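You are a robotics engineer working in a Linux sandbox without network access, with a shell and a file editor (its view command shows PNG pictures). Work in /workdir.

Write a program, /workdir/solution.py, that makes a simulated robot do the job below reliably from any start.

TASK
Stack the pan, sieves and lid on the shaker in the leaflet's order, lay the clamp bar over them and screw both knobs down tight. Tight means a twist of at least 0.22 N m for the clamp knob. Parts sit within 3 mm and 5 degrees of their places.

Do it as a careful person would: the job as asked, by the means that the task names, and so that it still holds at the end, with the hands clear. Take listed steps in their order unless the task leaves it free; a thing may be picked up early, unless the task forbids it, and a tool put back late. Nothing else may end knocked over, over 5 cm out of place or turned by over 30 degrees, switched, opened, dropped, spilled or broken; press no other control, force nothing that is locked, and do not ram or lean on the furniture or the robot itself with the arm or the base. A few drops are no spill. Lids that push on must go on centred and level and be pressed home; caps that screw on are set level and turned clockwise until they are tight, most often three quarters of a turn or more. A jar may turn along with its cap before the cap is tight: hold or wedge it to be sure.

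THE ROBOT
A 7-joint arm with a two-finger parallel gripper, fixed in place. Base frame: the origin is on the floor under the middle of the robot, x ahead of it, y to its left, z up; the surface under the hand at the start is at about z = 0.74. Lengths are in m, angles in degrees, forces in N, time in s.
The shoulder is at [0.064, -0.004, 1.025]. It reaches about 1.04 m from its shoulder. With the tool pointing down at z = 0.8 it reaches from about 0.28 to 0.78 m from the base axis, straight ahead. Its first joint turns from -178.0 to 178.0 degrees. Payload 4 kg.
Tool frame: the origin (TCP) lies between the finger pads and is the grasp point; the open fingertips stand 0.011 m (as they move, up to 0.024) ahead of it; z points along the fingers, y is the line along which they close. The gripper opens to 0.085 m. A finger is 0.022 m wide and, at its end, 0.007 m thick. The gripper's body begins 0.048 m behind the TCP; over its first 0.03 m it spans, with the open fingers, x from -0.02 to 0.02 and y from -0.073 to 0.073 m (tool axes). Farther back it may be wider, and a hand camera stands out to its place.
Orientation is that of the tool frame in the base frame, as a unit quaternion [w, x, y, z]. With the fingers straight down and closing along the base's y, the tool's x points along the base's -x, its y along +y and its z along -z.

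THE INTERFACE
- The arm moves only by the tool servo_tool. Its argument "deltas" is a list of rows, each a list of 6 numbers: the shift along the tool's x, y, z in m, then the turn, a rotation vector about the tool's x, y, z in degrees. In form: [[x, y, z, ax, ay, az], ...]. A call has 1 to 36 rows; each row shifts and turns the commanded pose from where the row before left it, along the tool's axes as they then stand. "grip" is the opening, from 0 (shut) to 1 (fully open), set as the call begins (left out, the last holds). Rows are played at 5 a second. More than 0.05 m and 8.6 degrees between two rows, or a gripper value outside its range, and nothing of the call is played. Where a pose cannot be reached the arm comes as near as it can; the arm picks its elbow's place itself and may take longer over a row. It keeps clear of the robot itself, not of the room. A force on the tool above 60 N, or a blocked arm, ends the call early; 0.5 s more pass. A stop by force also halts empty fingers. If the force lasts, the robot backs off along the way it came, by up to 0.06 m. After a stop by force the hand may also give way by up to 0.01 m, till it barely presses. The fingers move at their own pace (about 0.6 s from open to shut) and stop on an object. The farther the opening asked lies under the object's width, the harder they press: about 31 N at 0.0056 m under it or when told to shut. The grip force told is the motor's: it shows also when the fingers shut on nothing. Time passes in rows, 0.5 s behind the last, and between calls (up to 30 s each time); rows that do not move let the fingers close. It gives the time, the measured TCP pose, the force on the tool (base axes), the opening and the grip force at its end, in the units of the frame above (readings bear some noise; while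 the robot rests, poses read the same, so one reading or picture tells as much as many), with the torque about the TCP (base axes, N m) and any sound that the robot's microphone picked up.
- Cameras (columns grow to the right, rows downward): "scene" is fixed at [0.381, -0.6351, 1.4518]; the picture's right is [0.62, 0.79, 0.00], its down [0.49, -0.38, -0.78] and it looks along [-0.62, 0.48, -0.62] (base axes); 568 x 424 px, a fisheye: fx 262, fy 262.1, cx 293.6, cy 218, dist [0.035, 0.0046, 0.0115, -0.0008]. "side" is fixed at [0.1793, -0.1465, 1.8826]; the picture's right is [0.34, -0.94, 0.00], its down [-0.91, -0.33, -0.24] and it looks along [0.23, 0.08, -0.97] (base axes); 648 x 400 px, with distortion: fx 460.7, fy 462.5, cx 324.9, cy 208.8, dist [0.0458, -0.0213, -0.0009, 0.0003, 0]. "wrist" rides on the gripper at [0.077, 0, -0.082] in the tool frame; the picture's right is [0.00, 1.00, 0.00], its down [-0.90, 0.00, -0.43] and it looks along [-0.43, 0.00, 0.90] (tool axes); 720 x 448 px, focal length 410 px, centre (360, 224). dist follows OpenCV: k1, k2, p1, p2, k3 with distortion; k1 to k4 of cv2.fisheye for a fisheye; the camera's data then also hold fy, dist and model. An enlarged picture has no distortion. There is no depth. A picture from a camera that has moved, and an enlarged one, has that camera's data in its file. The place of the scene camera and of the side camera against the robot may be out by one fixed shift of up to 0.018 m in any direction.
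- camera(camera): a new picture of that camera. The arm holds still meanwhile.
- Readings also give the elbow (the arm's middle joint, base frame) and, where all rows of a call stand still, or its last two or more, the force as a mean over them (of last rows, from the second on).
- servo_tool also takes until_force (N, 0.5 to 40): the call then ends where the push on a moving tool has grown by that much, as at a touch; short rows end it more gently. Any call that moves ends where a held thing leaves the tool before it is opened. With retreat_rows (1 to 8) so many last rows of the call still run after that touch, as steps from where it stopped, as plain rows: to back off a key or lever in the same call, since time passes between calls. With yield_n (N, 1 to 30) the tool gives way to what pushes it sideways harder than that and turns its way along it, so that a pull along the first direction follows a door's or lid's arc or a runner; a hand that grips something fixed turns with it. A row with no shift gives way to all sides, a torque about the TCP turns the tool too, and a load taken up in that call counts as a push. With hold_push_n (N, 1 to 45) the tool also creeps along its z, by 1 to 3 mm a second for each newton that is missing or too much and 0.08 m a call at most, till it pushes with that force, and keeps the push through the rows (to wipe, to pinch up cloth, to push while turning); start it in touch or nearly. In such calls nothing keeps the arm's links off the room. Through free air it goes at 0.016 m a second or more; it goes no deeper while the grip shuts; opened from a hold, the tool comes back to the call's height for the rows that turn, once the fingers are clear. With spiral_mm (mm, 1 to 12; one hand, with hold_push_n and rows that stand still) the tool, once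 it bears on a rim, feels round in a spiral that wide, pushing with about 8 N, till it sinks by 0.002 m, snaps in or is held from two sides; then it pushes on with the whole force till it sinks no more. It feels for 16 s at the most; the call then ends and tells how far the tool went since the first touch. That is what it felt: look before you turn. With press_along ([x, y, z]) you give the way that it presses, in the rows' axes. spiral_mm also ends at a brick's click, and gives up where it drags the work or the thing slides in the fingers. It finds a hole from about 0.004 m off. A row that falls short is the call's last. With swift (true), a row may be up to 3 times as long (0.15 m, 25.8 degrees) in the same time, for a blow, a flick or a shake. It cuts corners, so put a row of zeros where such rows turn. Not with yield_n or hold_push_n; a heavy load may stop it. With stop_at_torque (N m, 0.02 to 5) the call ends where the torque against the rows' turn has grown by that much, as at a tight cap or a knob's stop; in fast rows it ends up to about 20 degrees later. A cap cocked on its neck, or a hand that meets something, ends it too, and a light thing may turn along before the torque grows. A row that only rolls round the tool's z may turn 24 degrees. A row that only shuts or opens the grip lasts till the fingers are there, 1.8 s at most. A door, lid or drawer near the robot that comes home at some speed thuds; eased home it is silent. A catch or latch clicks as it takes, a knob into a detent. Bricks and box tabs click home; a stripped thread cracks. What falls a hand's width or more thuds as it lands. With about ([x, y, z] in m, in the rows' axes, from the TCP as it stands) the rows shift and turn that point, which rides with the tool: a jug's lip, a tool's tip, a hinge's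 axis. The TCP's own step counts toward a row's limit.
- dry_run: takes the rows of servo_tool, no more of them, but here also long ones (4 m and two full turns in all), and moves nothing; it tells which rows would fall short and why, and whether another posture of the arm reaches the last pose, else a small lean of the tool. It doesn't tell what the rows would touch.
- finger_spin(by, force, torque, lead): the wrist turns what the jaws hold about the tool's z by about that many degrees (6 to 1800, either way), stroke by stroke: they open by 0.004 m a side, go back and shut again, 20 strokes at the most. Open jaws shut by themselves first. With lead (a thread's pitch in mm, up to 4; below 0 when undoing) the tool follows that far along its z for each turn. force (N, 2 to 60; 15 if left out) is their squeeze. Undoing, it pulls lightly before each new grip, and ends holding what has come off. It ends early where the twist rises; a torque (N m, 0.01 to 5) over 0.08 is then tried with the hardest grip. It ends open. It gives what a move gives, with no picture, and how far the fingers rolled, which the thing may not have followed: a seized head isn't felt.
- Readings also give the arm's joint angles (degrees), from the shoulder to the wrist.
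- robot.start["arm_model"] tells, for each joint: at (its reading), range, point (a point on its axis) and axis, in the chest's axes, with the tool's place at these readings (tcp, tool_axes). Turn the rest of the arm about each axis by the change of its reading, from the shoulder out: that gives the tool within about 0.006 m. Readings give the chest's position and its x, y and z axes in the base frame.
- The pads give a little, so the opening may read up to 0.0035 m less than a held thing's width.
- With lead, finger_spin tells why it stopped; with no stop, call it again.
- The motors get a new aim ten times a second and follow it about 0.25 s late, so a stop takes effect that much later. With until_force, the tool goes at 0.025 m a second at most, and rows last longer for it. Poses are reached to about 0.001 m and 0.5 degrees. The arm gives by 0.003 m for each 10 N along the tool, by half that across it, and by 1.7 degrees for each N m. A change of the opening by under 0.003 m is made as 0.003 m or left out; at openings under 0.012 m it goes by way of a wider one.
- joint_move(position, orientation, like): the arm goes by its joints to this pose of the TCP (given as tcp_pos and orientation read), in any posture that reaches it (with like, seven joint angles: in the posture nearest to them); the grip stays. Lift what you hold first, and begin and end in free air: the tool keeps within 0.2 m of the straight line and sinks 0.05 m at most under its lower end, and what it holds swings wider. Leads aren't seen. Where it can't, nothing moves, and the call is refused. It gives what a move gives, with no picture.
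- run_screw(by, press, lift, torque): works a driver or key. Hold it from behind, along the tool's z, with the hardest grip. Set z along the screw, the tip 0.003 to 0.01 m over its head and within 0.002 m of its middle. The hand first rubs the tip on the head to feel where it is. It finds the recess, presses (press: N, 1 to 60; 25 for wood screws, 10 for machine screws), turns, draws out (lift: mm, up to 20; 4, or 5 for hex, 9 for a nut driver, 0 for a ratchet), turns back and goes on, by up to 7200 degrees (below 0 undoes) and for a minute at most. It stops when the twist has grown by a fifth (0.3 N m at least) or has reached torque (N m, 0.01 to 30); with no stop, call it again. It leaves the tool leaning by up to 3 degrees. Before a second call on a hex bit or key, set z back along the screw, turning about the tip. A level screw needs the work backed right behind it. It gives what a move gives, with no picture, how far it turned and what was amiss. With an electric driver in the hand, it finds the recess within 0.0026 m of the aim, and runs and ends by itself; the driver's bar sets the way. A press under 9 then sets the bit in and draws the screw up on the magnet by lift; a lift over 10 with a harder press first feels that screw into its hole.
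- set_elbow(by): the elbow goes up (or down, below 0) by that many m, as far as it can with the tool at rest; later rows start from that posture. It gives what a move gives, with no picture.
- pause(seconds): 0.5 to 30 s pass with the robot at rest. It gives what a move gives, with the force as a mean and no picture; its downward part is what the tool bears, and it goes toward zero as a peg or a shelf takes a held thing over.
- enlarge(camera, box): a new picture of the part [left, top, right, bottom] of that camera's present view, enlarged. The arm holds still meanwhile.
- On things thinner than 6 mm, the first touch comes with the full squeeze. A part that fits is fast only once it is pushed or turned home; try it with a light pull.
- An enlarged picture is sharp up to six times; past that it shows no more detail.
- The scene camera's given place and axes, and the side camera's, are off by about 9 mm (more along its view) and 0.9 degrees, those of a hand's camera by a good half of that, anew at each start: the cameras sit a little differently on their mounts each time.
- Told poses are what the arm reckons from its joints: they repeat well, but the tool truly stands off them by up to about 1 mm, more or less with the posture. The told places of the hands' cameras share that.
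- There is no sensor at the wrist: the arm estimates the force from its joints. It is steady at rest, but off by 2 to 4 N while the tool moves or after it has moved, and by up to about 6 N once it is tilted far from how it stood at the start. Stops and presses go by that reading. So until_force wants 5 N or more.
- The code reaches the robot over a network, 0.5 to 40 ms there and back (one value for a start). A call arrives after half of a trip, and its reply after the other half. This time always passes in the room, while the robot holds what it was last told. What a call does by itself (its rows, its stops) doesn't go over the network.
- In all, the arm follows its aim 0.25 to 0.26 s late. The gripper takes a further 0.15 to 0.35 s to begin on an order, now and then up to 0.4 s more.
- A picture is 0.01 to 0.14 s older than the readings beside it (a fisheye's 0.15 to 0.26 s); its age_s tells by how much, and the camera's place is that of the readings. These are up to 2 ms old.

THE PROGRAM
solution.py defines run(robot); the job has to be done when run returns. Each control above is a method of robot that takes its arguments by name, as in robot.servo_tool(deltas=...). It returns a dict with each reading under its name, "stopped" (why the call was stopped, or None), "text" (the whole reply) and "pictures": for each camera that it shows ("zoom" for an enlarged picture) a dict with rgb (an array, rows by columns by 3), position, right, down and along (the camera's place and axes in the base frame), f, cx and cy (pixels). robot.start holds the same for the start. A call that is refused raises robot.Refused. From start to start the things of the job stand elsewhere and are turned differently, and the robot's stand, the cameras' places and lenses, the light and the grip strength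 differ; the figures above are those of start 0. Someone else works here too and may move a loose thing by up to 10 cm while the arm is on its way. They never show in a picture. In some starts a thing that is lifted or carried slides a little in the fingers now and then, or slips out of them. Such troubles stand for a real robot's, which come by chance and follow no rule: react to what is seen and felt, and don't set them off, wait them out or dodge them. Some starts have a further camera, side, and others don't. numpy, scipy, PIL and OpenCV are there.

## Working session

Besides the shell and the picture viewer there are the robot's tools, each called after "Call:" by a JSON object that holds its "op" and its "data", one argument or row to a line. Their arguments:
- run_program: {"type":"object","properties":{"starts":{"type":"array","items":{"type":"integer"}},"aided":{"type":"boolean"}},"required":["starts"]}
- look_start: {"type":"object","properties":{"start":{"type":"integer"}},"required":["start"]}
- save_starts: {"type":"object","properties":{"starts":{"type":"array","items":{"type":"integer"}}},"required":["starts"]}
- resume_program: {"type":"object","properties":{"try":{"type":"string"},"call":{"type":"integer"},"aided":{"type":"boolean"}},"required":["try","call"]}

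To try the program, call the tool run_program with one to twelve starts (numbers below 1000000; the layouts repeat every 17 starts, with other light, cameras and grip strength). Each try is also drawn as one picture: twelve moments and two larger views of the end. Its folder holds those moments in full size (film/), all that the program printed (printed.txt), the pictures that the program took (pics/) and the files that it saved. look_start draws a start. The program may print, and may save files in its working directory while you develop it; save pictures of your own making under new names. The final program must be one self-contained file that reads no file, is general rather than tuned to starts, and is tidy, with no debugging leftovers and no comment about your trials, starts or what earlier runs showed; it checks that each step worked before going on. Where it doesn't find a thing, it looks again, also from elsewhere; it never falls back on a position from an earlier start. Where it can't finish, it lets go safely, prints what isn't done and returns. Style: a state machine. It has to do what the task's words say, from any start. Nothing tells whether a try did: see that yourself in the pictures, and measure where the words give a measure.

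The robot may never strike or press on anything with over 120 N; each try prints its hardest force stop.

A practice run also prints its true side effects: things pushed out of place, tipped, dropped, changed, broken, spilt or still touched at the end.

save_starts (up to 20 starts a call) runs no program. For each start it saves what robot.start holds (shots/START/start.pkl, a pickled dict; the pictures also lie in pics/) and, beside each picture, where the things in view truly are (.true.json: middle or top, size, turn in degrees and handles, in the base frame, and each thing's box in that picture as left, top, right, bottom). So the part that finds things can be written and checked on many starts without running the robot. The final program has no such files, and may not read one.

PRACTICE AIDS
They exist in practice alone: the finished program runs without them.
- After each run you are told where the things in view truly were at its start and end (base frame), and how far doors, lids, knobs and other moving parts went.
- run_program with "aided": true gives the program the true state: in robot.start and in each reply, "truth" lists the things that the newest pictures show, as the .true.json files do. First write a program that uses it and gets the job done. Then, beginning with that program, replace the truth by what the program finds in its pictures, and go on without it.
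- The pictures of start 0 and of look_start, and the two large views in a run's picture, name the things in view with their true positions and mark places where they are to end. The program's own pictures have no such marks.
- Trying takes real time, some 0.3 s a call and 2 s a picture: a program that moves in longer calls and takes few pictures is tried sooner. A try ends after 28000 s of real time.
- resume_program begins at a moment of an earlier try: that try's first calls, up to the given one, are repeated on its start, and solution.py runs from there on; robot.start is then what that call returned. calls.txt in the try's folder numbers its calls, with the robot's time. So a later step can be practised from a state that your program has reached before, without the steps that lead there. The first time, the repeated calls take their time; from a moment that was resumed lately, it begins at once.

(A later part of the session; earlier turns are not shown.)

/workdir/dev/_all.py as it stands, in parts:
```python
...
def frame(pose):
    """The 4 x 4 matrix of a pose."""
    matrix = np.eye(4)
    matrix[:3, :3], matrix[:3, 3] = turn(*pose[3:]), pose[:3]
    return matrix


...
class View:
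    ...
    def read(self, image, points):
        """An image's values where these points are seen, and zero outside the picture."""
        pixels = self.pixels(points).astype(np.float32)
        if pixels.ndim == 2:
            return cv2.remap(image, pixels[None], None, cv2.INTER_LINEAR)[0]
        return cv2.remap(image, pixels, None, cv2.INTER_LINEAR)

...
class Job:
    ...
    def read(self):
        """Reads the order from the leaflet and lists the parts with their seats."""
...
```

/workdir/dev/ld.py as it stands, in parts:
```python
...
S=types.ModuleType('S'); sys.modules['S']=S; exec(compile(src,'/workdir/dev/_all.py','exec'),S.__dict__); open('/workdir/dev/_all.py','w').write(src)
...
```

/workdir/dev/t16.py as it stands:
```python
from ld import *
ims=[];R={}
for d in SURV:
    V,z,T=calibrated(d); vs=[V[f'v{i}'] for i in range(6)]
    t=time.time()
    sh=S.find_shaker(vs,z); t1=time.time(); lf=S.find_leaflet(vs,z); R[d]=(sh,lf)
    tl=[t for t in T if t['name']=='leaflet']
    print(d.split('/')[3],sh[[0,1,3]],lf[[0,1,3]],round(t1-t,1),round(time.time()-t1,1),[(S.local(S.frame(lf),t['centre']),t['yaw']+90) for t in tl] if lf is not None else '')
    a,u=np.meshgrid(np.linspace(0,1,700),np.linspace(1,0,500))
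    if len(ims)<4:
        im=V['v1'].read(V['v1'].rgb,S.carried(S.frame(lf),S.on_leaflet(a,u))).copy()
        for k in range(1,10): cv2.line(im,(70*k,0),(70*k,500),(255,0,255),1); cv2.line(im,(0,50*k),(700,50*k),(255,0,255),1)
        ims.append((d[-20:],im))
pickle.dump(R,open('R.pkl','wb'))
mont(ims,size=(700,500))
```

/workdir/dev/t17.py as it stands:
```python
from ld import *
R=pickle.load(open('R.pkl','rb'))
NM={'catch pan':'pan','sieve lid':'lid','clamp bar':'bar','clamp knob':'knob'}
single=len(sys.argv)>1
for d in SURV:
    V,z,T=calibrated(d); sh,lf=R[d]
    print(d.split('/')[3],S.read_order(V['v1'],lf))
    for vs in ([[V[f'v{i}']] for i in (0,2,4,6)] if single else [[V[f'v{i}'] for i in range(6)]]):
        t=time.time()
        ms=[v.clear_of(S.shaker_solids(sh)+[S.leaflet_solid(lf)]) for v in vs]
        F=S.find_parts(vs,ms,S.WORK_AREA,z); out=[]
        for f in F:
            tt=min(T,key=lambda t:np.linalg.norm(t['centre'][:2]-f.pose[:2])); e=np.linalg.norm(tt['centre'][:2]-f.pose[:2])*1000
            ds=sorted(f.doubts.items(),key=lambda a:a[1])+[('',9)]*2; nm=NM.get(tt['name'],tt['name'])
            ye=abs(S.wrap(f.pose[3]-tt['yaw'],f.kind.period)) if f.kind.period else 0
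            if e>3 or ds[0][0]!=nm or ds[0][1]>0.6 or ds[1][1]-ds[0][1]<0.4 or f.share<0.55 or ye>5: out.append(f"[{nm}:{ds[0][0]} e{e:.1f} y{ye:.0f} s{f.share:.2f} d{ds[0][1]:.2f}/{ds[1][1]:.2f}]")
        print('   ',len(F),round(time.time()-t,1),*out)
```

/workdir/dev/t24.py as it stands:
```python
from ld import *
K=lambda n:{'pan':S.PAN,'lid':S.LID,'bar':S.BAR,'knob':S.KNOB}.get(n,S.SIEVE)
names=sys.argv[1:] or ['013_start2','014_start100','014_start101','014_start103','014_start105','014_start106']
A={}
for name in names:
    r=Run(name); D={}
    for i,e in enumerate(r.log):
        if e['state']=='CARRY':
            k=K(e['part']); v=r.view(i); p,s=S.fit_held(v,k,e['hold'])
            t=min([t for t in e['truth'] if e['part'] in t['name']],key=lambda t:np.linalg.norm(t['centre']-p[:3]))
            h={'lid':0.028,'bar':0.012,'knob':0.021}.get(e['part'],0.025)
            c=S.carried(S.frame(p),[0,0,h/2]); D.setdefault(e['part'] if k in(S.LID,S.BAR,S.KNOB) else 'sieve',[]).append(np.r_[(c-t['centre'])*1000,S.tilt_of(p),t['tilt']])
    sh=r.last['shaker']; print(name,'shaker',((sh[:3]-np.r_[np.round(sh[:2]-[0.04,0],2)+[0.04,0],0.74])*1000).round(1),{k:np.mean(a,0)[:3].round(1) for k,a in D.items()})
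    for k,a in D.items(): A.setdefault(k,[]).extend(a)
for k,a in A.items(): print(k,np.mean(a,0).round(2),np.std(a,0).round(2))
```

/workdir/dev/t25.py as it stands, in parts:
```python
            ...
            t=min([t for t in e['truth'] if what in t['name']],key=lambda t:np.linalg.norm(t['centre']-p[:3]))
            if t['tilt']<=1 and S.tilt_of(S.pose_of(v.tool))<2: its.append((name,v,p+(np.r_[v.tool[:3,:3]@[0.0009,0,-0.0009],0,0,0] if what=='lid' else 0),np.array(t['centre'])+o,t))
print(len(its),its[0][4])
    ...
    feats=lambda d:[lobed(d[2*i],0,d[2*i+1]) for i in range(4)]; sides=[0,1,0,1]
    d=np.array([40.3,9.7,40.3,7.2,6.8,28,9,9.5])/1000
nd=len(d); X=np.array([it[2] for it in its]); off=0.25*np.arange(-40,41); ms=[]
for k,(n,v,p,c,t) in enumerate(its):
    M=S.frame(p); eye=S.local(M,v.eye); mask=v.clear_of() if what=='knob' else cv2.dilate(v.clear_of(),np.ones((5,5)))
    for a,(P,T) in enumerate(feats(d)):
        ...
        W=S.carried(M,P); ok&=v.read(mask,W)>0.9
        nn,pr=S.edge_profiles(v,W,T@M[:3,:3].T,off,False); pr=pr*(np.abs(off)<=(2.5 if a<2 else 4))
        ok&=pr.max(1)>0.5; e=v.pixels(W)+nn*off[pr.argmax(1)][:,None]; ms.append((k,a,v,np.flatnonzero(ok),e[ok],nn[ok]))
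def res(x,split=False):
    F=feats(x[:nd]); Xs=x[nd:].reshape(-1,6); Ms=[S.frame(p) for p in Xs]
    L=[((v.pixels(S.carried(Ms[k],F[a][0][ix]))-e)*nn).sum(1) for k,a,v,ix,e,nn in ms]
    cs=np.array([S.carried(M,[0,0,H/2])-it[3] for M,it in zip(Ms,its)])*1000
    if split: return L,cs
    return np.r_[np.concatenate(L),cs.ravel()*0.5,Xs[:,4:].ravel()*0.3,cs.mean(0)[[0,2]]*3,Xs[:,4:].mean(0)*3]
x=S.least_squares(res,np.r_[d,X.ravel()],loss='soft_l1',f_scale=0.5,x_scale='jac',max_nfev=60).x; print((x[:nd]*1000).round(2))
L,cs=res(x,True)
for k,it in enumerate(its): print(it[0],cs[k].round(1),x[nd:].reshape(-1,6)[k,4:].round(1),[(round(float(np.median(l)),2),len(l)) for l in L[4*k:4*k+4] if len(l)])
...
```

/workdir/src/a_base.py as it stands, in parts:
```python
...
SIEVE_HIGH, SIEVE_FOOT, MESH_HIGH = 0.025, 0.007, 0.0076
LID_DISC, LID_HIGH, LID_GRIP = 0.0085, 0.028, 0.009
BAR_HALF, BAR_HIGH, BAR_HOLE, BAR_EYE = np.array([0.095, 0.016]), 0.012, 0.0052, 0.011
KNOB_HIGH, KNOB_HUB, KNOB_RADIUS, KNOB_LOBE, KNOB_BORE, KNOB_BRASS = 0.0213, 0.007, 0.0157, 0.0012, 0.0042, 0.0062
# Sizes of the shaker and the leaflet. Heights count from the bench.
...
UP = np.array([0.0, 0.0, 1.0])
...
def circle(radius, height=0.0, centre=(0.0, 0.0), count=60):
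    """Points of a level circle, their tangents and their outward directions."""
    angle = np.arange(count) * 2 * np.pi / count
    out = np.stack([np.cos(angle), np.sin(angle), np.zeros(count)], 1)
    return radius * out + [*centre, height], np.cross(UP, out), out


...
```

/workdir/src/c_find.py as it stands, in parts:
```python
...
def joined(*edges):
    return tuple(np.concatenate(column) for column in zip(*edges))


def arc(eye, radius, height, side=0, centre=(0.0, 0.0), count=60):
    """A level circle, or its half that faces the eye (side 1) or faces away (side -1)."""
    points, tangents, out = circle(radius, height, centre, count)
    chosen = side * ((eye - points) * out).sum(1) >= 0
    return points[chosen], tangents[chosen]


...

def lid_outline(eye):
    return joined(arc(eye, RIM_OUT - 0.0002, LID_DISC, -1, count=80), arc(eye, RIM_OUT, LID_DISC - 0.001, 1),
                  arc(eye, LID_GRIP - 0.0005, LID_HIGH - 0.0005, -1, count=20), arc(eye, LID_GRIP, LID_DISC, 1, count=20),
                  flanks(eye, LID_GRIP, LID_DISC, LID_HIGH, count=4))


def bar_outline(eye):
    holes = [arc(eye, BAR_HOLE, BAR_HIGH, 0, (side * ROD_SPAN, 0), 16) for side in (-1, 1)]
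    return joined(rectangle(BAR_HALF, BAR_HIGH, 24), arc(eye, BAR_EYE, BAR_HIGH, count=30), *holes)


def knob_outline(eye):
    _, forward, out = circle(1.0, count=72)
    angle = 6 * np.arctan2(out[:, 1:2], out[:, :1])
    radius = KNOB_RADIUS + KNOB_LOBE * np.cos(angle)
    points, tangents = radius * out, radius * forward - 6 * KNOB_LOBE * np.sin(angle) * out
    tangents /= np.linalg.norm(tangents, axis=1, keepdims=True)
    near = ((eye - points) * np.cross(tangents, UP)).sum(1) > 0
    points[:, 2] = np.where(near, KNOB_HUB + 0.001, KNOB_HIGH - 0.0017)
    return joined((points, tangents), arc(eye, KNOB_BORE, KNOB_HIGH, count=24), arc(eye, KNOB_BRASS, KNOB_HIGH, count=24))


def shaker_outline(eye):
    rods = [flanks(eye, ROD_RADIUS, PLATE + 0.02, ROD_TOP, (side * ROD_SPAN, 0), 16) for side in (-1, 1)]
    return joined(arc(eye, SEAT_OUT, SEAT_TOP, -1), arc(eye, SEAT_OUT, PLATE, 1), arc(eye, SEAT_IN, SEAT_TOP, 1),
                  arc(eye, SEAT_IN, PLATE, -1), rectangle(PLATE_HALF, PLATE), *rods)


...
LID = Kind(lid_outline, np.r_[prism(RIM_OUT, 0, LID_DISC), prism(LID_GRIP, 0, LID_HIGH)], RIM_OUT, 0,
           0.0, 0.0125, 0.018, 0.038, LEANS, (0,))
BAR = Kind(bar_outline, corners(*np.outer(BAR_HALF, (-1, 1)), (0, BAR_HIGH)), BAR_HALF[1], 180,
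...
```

View /workdir/v/a.png

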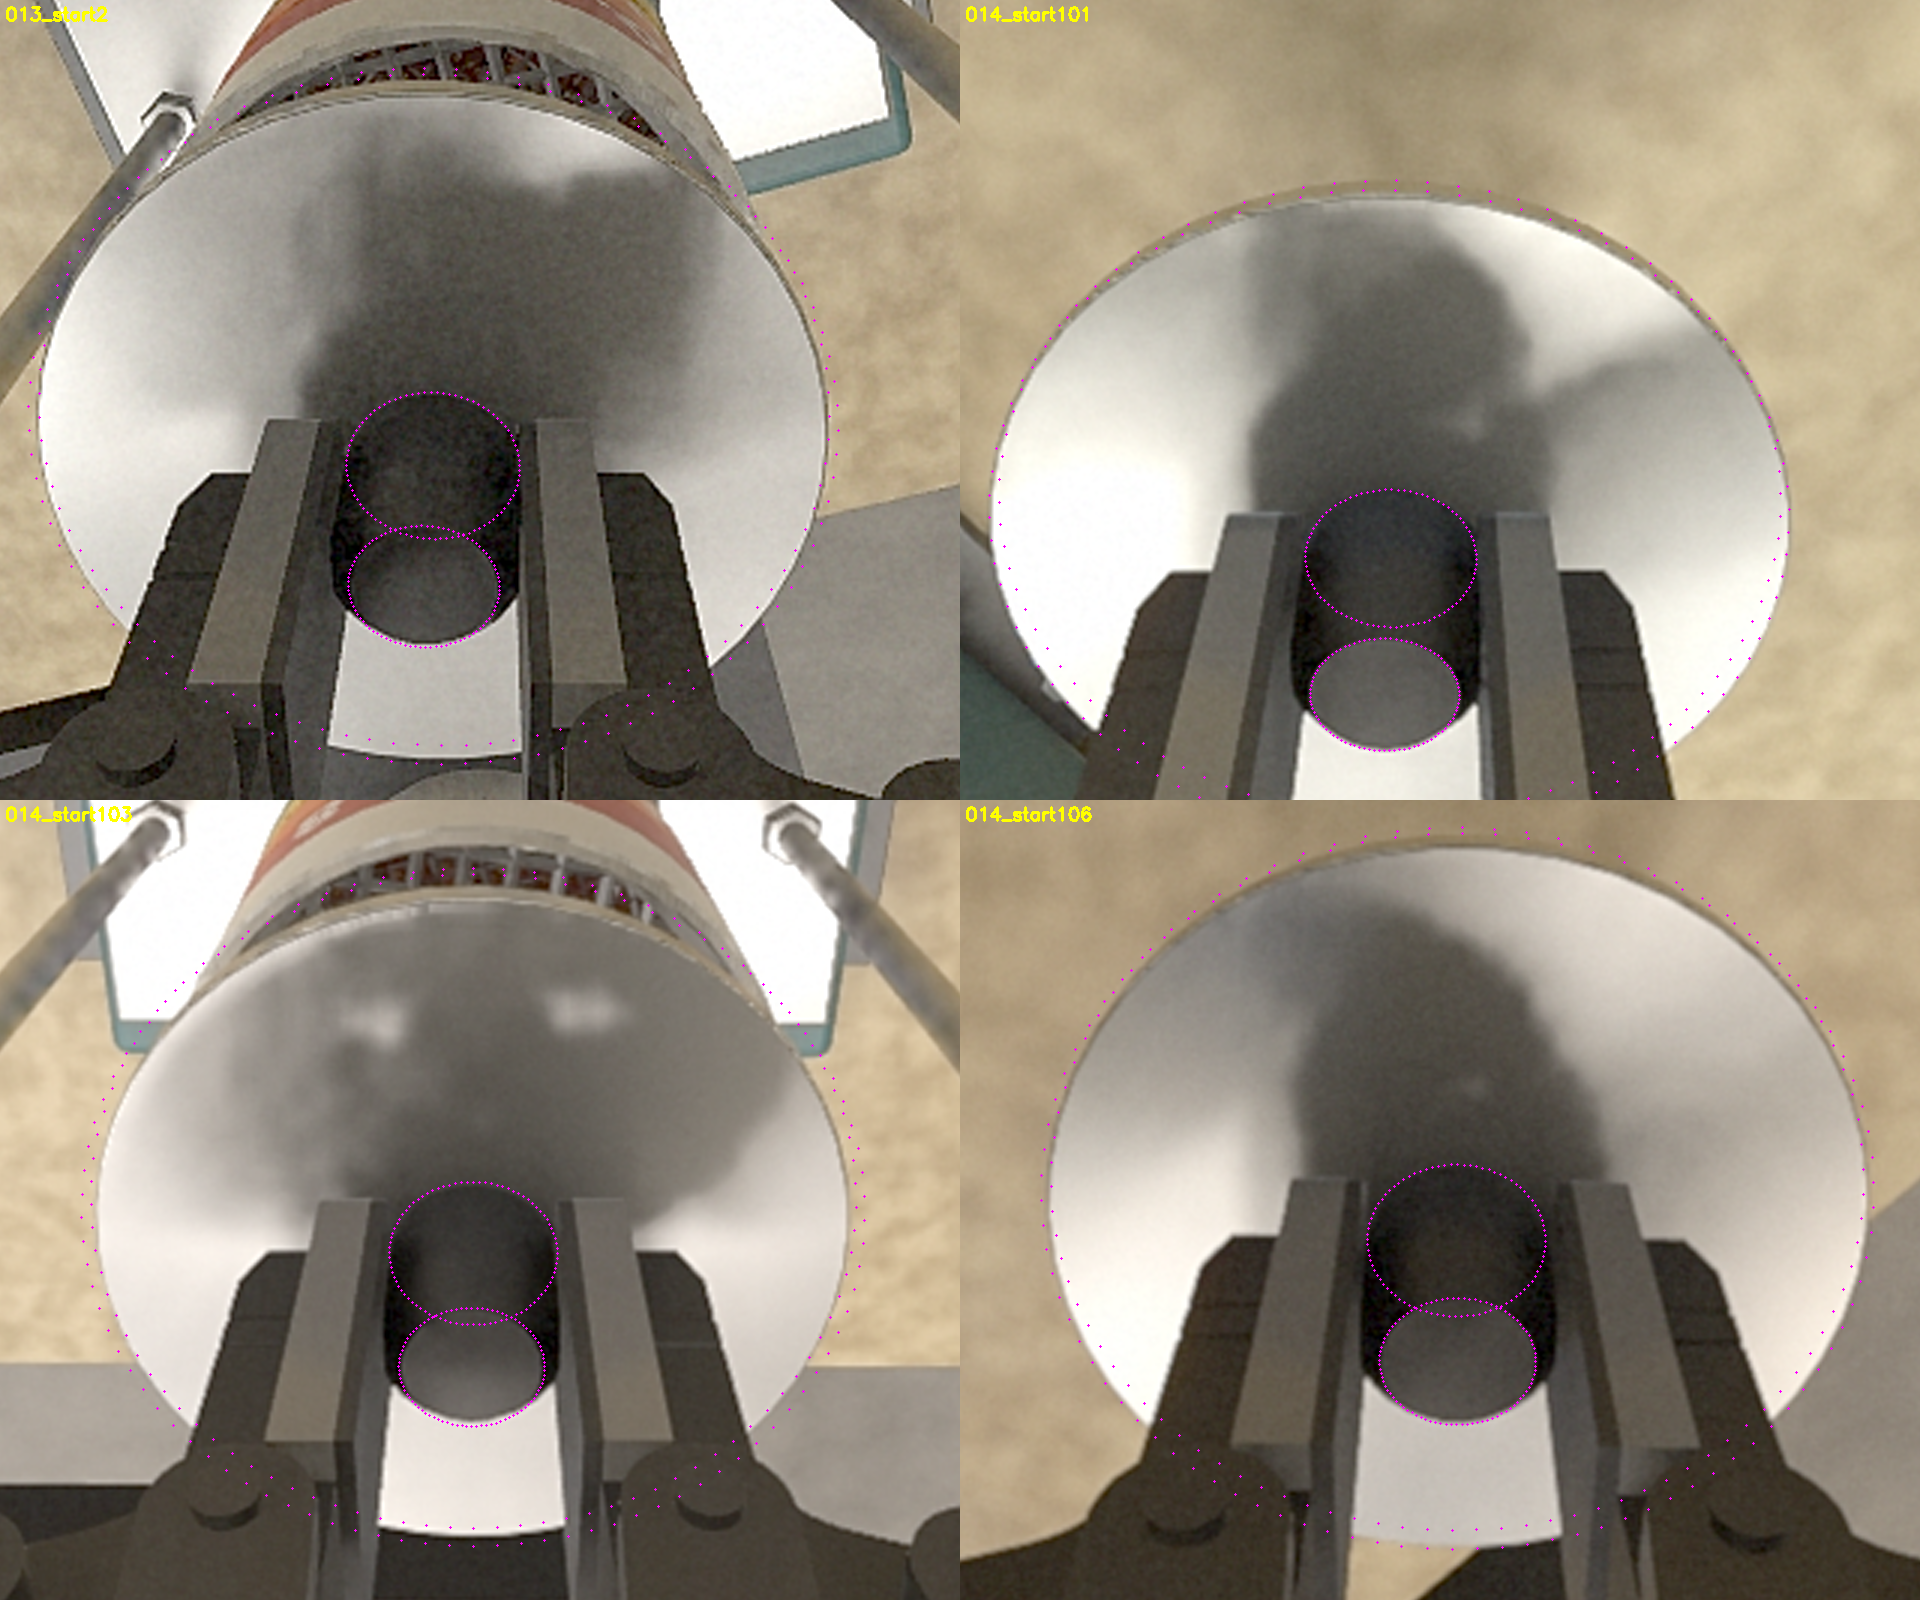

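```bash
cd /workdir/dev && python3 - <<'EOF'
s=open('t25.py').read()
s=s.replace("d=np.array([40.3,9.7,40.3,7.2,6.8,28,9,9.5])/1000","d=np.array([39.7,8.3,40,6.3,6.6,26.8,8.9,8.5])/1000")
s=s.replace("p+(np.r_[v.tool[:3,:3]@[0.0009,0,-0.0009],0,0,0] if what=='lid' else 0)","p")
a=s.index("for k,(n,v,p,c,t) in enumerate(its):"); b=s.index("L,cs=res(x,True)")
body=s[a:b].replace("M=S.frame(p);","M=S.frame(X[k]);").replace("(2.5 if a<2 else 4)","reach").replace("pr.max(1)>0.5","pr.max(1)>0.75")
body="ms=[]\n"+body+"d=x[:nd]; X=x[nd:].reshape(-1,6)\n"
s=s[:a]+"for reach in (2.5,1.5,1.25):\n"+''.join('    '+l+'\n' for l in body.splitlines())+s[b:]
open('t25.py','w').write(s)
EOF
python3 t25.py lid;  python3 t25.py knob | head -4
```

```text
12 {'name': 'sieve lid', 'centre': [0.386, -0.547, 0.834], 'size': [0.08, 0.08, 0.028], 'yaw': 111.0, 'tilt': 0, 'foot_top_z': [0.82, 0.848]}
[40.3  10.43 40.32 10.34  6.69 28.31  8.81  9.71]
[41.55 10.12 41.99 11.22  6.73 28.33  8.98  9.86]
[44.65 10.24 45.05 10.9   7.04 28.11  9.56 10.13]
013_start2 [ 0.9  0.3 -0.2] [-0.2 -0.1] [(-0.13, 79), (0.03, 31)]
013_start2 [ 0.6 -0.  -0.2] [-0.1  0.4] [(-0.12, 24), (0.41, 10), (-0.08, 74), (0.06, 31)]
014_start100 [0.5 0.9 0.8] [ 0.1 -0.5] [(0.03, 1), (-0.12, 87), (-0.0, 30)]
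014_start100 [-0.8  0.2  0. ] [0.6 0.1] [(-0.02, 20), (-0.09, 15), (-0.11, 76), (-0.1, 32)]
014_start101 [0.  0.2 0.1] [ 0.6 -0.3] [(0.18, 20), (-0.29, 12), (0.04, 85), (0.23, 30)]
014_start101 [ 0.5 -0.2  0.9] [-0.4  0.4] [(0.16, 26), (-0.06, 18), (-0.01, 69), (-0.03, 32)]
014_start103 [-1.2  0.6 -0.4] [ 0.6 -0.2] [(0.02, 90), (0.01, 27)]
014_start103 [-0.2 -0.   0.2] [-0.1  0.5] [(0.47, 15), (0.2, 11), (-0.17, 70), (-0.04, 26)]
014_start105 [ 0.3 -0.1 -0.4] [ 0.1 -0.1] [(-0.97, 5), (0.13, 90), (0.04, 32)]
014_start105 [-0.5 -0.2 -0.5] [0.3 0.7] [(0.02, 10), (0.51, 8), (-0.1, 78), (-0.02, 26)]
014_start106 [-0.1  0.6 -0.6] [-0.4 -0.5] [(-0.69, 1), (0.01, 70), (-0.1, 28)]
014_start106 [0.6 0.4 0.2] [0.2 0.8] [(-0.03, 13), (-0.21, 9), (-0.08, 47), (0.02, 19)]
17 {'name': 'clamp knob', 'centre': [0.491, -0.328, 0.832], 'size': [0.034, 0.029, 0.021], 'yaw': 86.0, 'tilt': 0, 'foot_top_z': [0.821, 0.842]}
[15.64  1.03  9.25 15.01  0.96 20.28  4.16 21.53  6.19 21.54]
[15.67  1.03  9.32 15.03  0.97 20.27  4.17 21.54  6.19 21.54]
[15.68  1.03  9.32 15.01  0.97 20.29  4.16 21.54  6.19 21.54]
```

```bash
cd /workdir && python3 -c "
import cv2; im=cv2.imread('v/a.png'); cv2.imwrite('v/b.png',cv2.resize(im,None,fx=0.7,fy=0.7,interpolation=cv2.INTER_AREA))"
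```

```text
(no output)
```

View /workdir/v/b.png

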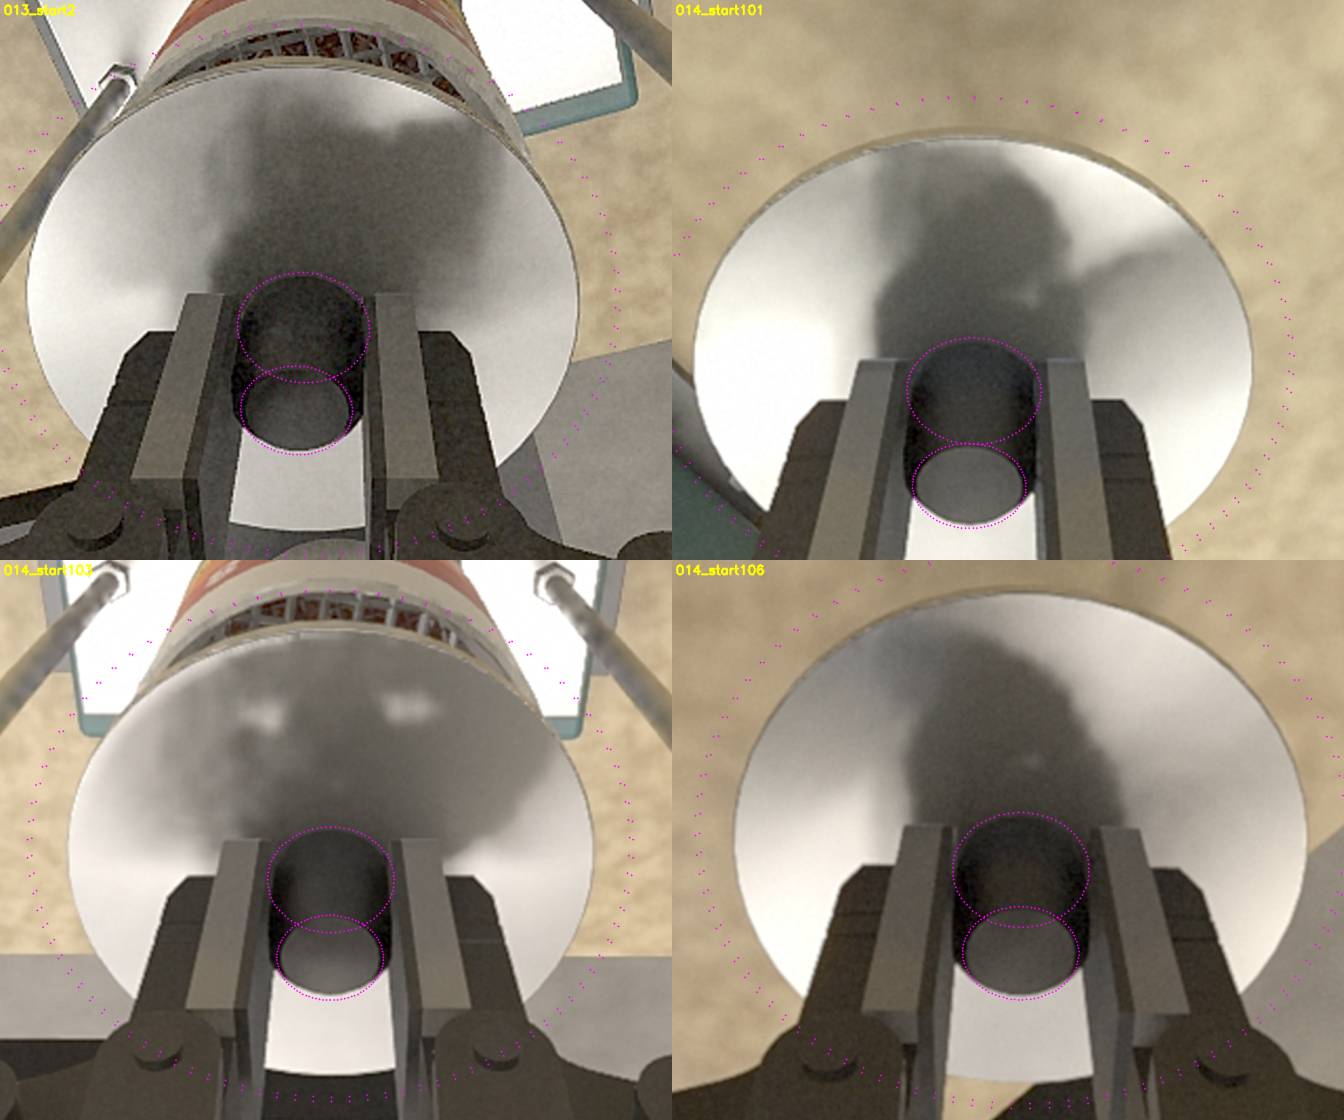

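```bash
cd /workdir/dev && sed -i 's/Xs\[:,4:\].mean(0)\*3\]/Xs[:,4:].mean(0)*3,(Xs[:,3]-X[:,3])*(100 if what=="lid" else 0)]/' t25.py && python3 t25.py lid
```

```text
12 {'name': 'sieve lid', 'centre': [0.386, -0.547, 0.834], 'size': [0.08, 0.08, 0.028], 'yaw': 111.0, 'tilt': 0, 'foot_top_z': [0.82, 0.848]}
[39.41 10.38 39.43 10.31  6.54 28.28  8.62  9.67]
[39.42 10.36 39.4  10.24  6.49 28.14  8.63  9.68]
[39.41 10.35 39.42 10.34  6.48 28.14  8.61  9.63]
013_start2 [ 0.7  0.7 -0.7] [-0.  0.] [(-0.15, 64), (0.04, 18), (0.04, 79), (0.01, 31)]
013_start2 [ 0.6  0.1 -0.3] [-0.   0.6] [(0.01, 67), (-0.03, 19), (-0.01, 78), (0.23, 30)]
014_start100 [0.7 0.7 1.3] [-0.1  0.1] [(-0.07, 65), (0.04, 20), (0.02, 89), (0.0, 32)]
014_start100 [-0.5  0.1  0.6] [-0.2  0.4] [(0.01, 66), (0.03, 20), (0.04, 78), (0.02, 31)]
014_start101 [-0.1  0.3 -0.1] [ 0.3 -0.3] [(0.03, 68), (0.01, 20), (-0.18, 89), (-0.04, 32)]
014_start101 [-0.1 -0.   0.3] [-0.6  0.2] [(0.01, 70), (0.0, 21), (-0.22, 68), (-0.25, 32)]
014_start103 [-0.9  0.4  0.1] [0.2 0.1] [(0.01, 65), (0.03, 19), (-0.02, 87), (-0.01, 31)]
014_start103 [-0.4 -0.  -0.3] [-0.6  0.5] [(0.03, 64), (0.07, 19), (0.01, 87), (0.01, 31)]
014_start105 [ 0.2 -0.1 -0.6] [0.1 0. ] [(0.01, 62), (0.01, 18), (0.03, 89), (-0.02, 32)]
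014_start105 [-0.4 -0.3 -0.3] [-0.6  0.6] [(0.03, 63), (-0.01, 19), (0.01, 88), (0.0, 32)]
014_start106 [ 0.1  0.4 -0.2] [-0.3 -0. ] [(-0.0, 64), (0.2, 15), (0.03, 84), (0.0, 29)]
014_start106 [0.7 0.4 0. ] [-0.5  1. ] [(0.02, 62), (-0.15, 16), (-0.01, 76), (0.01, 31)]
```

```bash
cd /workdir && for r in 014_start102 014_start105; do echo $r; grep -E "servo|joint" runs/$r/out.txt | grep -v "grip'" | sed -E 's/^ *(#[0-9]+) .*t[0-9]+ \[([^]]*)\].*\] \[([^]]*)\].*/\1 \2 | \3/' | awk 'NR<=75 && (NR<14 || NR%2==0){printf "%s %d %d %d h%d l%d | %d %d %d\n",$1,$2,$3,$4,$5,$6,$9,$10,$11}' | paste - - - ; done
```

```text
014_start102
#2 411 199 1160 h180 l0 | 7 15 -32	#4 412 199 1159 h29 l0 | 27 13 -4	#5 419 280 1159 h0 l11 | 41 13 -3
#7 600 299 1170 h0 l31 | 40 24 4	#9 618 -30 1168 h0 l31 | 0 11 6	#11 580 -360 1168 h0 l32 | -41 27 9
#13 419 -380 1160 h0 l11 | -45 24 14	#15 439 -49 1160 h0 l12 | -10 1 -1	#17 390 -99 1080 h-106 l8 | -8 5 2
#19 389 -99 1080 h-17 l7 | -13 -1 4	#21 390 -99 1080 h73 l7 | -17 5 8	#23 465 249 1161 h4 l48 | -40 -9 -80
#24 463 250 1161 h4 l47 | -41 -9 -81	#27 480 180 855 h18 l-9 | -136 -44 -139	#30 471 177 817 h18 l-10 | -137 -47 -140
#33 464 175 792 h18 l-9 | -136 -48 -142	#36 478 179 1040 h18 l-10 | -136 -34 -135	#38 421 -79 860 h-53 l-9 | -162 -40 -122
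#41 422 -78 844 h-53 l-7 | -162 -40 -123	#44 422 -78 893 h-53 l-8 | -158 -36 -118	#48 289 195 1039 h4 l0 | -89 -3 -123
#51 288 194 816 h4 l0 | -113 -28 -139	#54 288 195 792 h4 l0 | -117 -32 -144	#57 287 194 1039 h4 l0 | -84 -2 -119
#59 427 -98 878 h-85 l0 | -154 -36 -115	#62 428 -98 861 h-85 l0 | -156 -38 -117	#65 428 -97 910 h-85 l0 | -152 -34 -112
#69 458 -255 1010 h-52 l0 | -176 -42 -104	#72 457 -255 815 h-52 l0 | -175 -62 -104	#75 457 -256 791 h-52 l0 | -175 -67 -102
#79 457 -255 857 h-52 l0 | -174 -62 -97	#82 456 -254 776 h-51 l0 | -175 -68 -103	#85 457 -254 856 h-52 l0 | -174 -61 -97
#88 428 -98 1040 h-87 l0 | -145 -49 -72	#91 427 -98 880 h-87 l0 | -147 -61 -84	#93 427 -98 868 h-87 l0 | -148 -62 -85
#98 427 -99 950 h-87 l0 | -146 -55 -78	#100 501 380 856 h37 l0 | -112 -64 -108	#103 500 379 776 h36 l0 | -112 -70 -111
#106 500 379 856 h37 l0 | -112 -64 -107	#109 426 -94 1039 h-83 l0 | -144 -48 -73	#112 428 -94 898 h-83 l0 | -146 -58 -83
#114 428 -94 886 h-83 l0 | -146 -59 -85	#119 428 -93 1040 h-83 l0 | -143 -48 -73	
014_start105
#2 348 140 1169 h180 l0 | 9 2 -17	#4 348 140 1169 h26 l0 | 13 2 -14	#5 421 279 1160 h0 l11 | 30 14 -18
#7 600 300 1170 h0 l31 | 31 24 -13	#9 617 -29 1168 h0 l32 | -12 11 -10	#11 580 -360 1169 h0 l31 | -50 28 -9
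#13 419 -381 1160 h0 l11 | -54 24 -4	#15 439 -49 1159 h0 l11 | -24 1 -15	#17 541 -149 1080 h-107 l7 | -13 27 -1
#19 541 -149 1080 h-17 l8 | -31 22 -21	#21 540 -150 1080 h73 l8 | -44 33 -43	#23 624 140 1160 h0 l47 | 2 9 -25
#24 623 139 1160 h0 l48 | 2 9 -24	#27 444 122 857 h12 l-10 | -1 36 -28	#30 437 122 815 h12 l-10 | 0 40 -26
#34 444 123 856 h12 l-9 | -1 36 -27	#37 444 123 855 h12 l-10 | 0 36 -27	#40 520 91 855 h6 l-10 | -3 42 -23
#43 505 90 777 h6 l-10 | -3 48 -22	#46 519 91 856 h6 l-10 | -3 43 -24	#49 573 -129 1040 h-53 l-9 | -23 38 -12
#52 573 -129 846 h-53 l-9 | -24 47 -12	#54 572 -129 833 h-53 l-9 | -24 48 -12	#59 573 -129 1039 h-53 l-9 | -23 38 -11
#61 441 270 855 h30 l0 | 16 38 -30	#64 443 269 776 h30 l0 | 19 45 -25	#67 442 269 856 h30 l0 | 16 38 -30
#70 578 -149 1040 h-89 l0 | -17 32 -2	#73 578 -149 863 h-89 l0 | -18 41 -2	#75 578 -149 850 h-89 l0 | -18 42 -2
#80 577 -149 1040 h-89 l0 | -17 32 -1	#82 485 -352 856 h-43 l0 | -45 43 -9	#85 485 -352 775 h-43 l0 | -44 50 -8
#88 486 -352 856 h-43 l0 | -45 44 -8	#91 578 -146 1039 h-85 l0 | -17 32 -3	#94 578 -147 881 h-85 l0 | -17 39 -2
#96 578 -147 867 h-85 l0 | -17 40 -2	#101 577 -147 981 h-85 l0 | -17 34 -1	#103 703 259 856 h18 l0 | 18 66 -18
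#106 702 259 776 h18 l0 | 17 70 -19	#109 702 260 856 h18 l0 | 18 66 -19	#112 580 -146 1041 h-82 l0 | -16 32 -2
#115 578 -146 899 h-83 l0 | -17 38 -2	#117 579 -146 886 h-82 l0 | -17 39 -3	
```

```bash
cd /workdir && python3 - <<'EOF'
import re
def sub(path, old, new):
    s=open(path).read(); assert s.count(old)==1,(path,old,s.count(old)); open(path,'w').write(s.replace(old,new))
sub('src/a_base.py',"LID_DISC, LID_HIGH, LID_GRIP = 0.0085, 0.028, 0.009","LID_RADIUS, LID_DISC, LID_HIGH, LID_GRIP, LID_CAP = 0.0394, 0.0103, 0.028, 0.009, 0.0065")
sub('src/a_base.py',"KNOB_HIGH, KNOB_HUB, KNOB_RADIUS, KNOB_LOBE, KNOB_BORE, KNOB_BRASS = 0.0213, 0.007, 0.0157, 0.0012, 0.0042, 0.0062",
 "KNOB_HIGH, KNOB_HUB, KNOB_RADIUS, KNOB_LOBE, KNOB_BORE, KNOB_BRASS = 0.0215, 0.0093, 0.0157, 0.001, 0.00416, 0.00619")
s=open('src/c_find.py').read()
a=s.index('def lid_outline'); b=s.index('def bar_outline')
s=s[:a]+'''def lid_outline(eye):
    return joined(arc(eye, LID_RADIUS, LID_DISC, count=90), arc(eye, LID_CAP, LID_HIGH, count=24),
                  arc(eye, LID_GRIP - 0.0003, LID_DISC - 0.0005, 1, count=24))


'''+s[b:]
a=s.index('def knob_outline'); b=s.index('def shaker_outline')
s=s[:a]+'''def knob_outline(eye):
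    _, forward, out = circle(1.0, count=72)
    angle = 6 * np.arctan2(out[:, 1:2], out[:, :1])
    radius = KNOB_RADIUS + KNOB_LOBE * np.cos(angle)
    points, tangents = radius * out, radius * forward - 6 * KNOB_LOBE * np.sin(angle) * out
    tangents /= np.linalg.norm(tangents, axis=1, keepdims=True)
    near = ((eye - points) * np.cross(tangents, UP)).sum(1, keepdims=True) > 0
    points += np.where(near, KNOB_HUB * UP, (KNOB_HIGH - 0.0012) * UP - 0.0007 * out)
    return joined((points, tangents), arc(eye, KNOB_BORE, KNOB_HIGH, count=24), arc(eye, KNOB_BRASS, KNOB_HIGH, count=24))


'''+s[b:]
s=s.replace("0.0, 0.0125, 0.018, 0.038","0.0, 0.014, 0.018, 0.038")
open('src/c_find.py','w').write(s)
EOF
cd dev && python3 t24.py && python3 t16.py | cut -c1-150 && python3 t17.py
```

```text
013_start2 shaker [-1.2 -0.1 -0.1] {'sieve': array([-1.2,  0.7, -0.4]), 'lid': array([-0.6, -0. , -0.2]), 'bar': array([-0.7,  0.3, -1. ]), 'knob': array([-0.4,  0.1, -0.3])}
014_start100 shaker [-0.3  0.4  0.1] {'sieve': array([-0.4,  0.3,  0.3]), 'lid': array([-0.8,  0.6,  0.8]), 'bar': array([-0.2,  0.8,  0.6]), 'knob': array([-0.5,  0.7,  0.5])}
014_start101 shaker [-0.1  0.1 -0.3] {'sieve': array([-0.4,  0.8, -0.1]), 'lid': array([-0.2,  0.1,  0.2]), 'bar': array([ 0. ,  1.1, -0.4]), 'knob': array([-0.4,  0.4, -0.1])}
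014_start103 shaker [0.5 0.2 0.3] {'sieve': array([ 0. ,  0.1, -0.1]), 'lid': array([0.1, 0.2, 0. ]), 'bar': array([-0.2,  0.7, -0.5]), 'knob': array([-0.1,  0.4,  0.3])}
014_start105 shaker [0.4 0.3 0.5] {'sieve': array([-0.1,  0.4,  0.2]), 'lid': array([ 0.1, -0. ,  0.4]), 'bar': array([0.2, 0.4, 0.4]), 'knob': array([-0.2,  0.2,  0.1])}
014_start106 shaker [-0.7 -0.2 -0.1] {'sieve': array([-0.5,  0. , -0.5]), 'lid': array([0. , 0.2, 0.1]), 'bar': array([-0.5,  0.4, -1.2]), 'knob': array([-0.3, -0.1, -0.2])}
sieve [-0.43  0.39 -0.09  0.53  0.78] [0.5  0.53 0.43 0.42 0.58]
lid [-0.22  0.17  0.2   0.74  1.  ] [0.35 0.2  0.32 0.21 0.  ]
bar [-0.24  0.6  -0.34  0.62  1.5 ] [0.3  0.26 0.67 0.5  2.5 ]
knob [-0.34  0.27  0.05  1.04  1.54] [0.25 0.38 0.31 0.86 1.34]
006_start2 [ 0.3889 -0.0999 89.9728] [0.636 0.128 4.5  ] 0.8 1.6 [(array([0.0973, 0.0004, 0.1328]), 4.0)]
010_start17 [ 0.3899 -0.0996 89.9871] [0.644 0.264 4.5  ] 0.7 1.6 [(array([ 0.0959, -0.0045,  0.1325]), 5.0)]
010_start18 [ 0.49    0.0001 90.0051] [ 0.704  0.396 -4.5  ] 0.8 1.5 [(array([ 0.0953, -0.0126,  0.1334]), -4.0)]
010_start20 [ 0.5405 -0.1498 90.0833] [0.804 0.14  0.   ] 0.7 1.5 [(array([ 0.095 , -0.003 ,  0.1334]), 0.0)]
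010_start21 [ 0.49   -0.1007 89.9854] [0.74 0.22 3.  ] 0.8 1.6 [(array([ 0.0948, -0.006 ,  0.1325]), 4.0)]
010_start22 [ 0.59   -0.0995 89.9722] [ 0.824  0.3   -7.5  ] 0.7 1.6 []
010_start23 [ 0.5391 -0.1491 90.0977] [ 0.788  0.14  -1.5  ] 0.8 1.6 [(array([ 0.0971, -0.0025,  0.1326]), -2.0)]
010_start24 [ 0.4402 -0.0999 89.9313] [ 0.688  0.144 -1.5  ] 0.7 1.6 [(array([ 0.0952, -0.0065,  0.1331]), -2.0)]
010_start25 [ 0.5399  0.0022 90.2083] [0.788 0.24  7.5  ] 0.8 1.6 [(array([0.0939, 0.0007, 0.1346]), 7.0)]
010_start26 [ 0.4394 -0.1997 90.0044] [ 0.624  0.18  -6.   ] 0.7 1.6 [(array([ 0.0968, -0.0029,  0.1332]), -6.0)]
010_start27 [ 0.5389 -0.0495 90.02  ] [0.78  0.268 3.   ] 0.7 1.6 [(array([ 0.0978, -0.0061,  0.1337]), 3.0)]
010_start29 [ 0.3899 -0.15   90.0853] [0.652 0.108 0.   ] 0.7 1.6 [(array([ 0.099 , -0.001 ,  0.1334]), -1.0)]
010_start30 [ 0.3893 -0.0009 89.8957] [ 0.62   0.404 -4.5  ] 0.7 1.7 [(array([ 0.098 , -0.0083,  0.1326]), -4.0)]
006_start2 ['purple', 'blue', 'green', 'yellow', 'orange', 'red', 'white']
    13 4.2 [lid:knob e523.7 y1 s0.39 d0.00/9.00]
010_start17 ['purple', 'blue', 'green', 'yellow', 'orange', 'red', 'white']
    13 4.1 [pan:pan e0.9 y0 s0.55 d0.18/1.29] [lid:knob e324.8 y5 s0.41 d0.00/9.00]
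010_start18 None
    13 3.9 [lid:knob e432.1 y4 s0.35 d0.00/9.00]
010_start20 None
    12 4.5
010_start21 None
    14 4.5 [red sieve:red sieve e1.8 y0 s0.53 d0.18/2.05] [purple sieve:purple sieve e0.6 y0 s0.53 d0.08/1.89] [orange sieve:orange sieve e3.2 y0 s0.50 d0.33/1.74] [pan:pan e3.2 y0 s0.49 d0.14/1.32] [leaflet:knob e364.0 y0 s0.41 d0.00/9.00] [yellow sieve:knob e302.2 y2 s0.36 d0.00/9.00]
010_start22 None
    12 3.9 [pan:pan e1.4 y0 s0.53 d0.05/1.11]
010_start23 None
    12 4.2 [pan:pan e2.0 y0 s0.54 d0.09/1.29]
010_start24 ['purple', 'blue', 'green', 'yellow', 'orange', 'red', 'white']
    13 4.2 [blue sieve:knob e350.4 y13 s0.39 d0.00/9.00]
010_start25 None
    12 4.1 [blue sieve:blue sieve e3.0 y0 s0.71 d0.14/2.51]
010_start26 ['purple', 'blue', 'green', 'yellow', 'orange', 'red', 'white']
    12 4.2 [pan:pan e1.3 y0 s0.49 d0.13/1.33]
010_start27 None
    12 4.3 [pan:pan e1.2 y0 s0.52 d0.17/1.29]
010_start29 ['purple', 'blue', 'green', 'yellow', 'orange', 'red', 'white']
    12 4.3
010_start30 ['purple', 'blue', 'green', 'yellow', 'orange', 'red', 'white']
    13 4.3 [lid:knob e288.5 y20 s0.41 d0.00/9.00]
```

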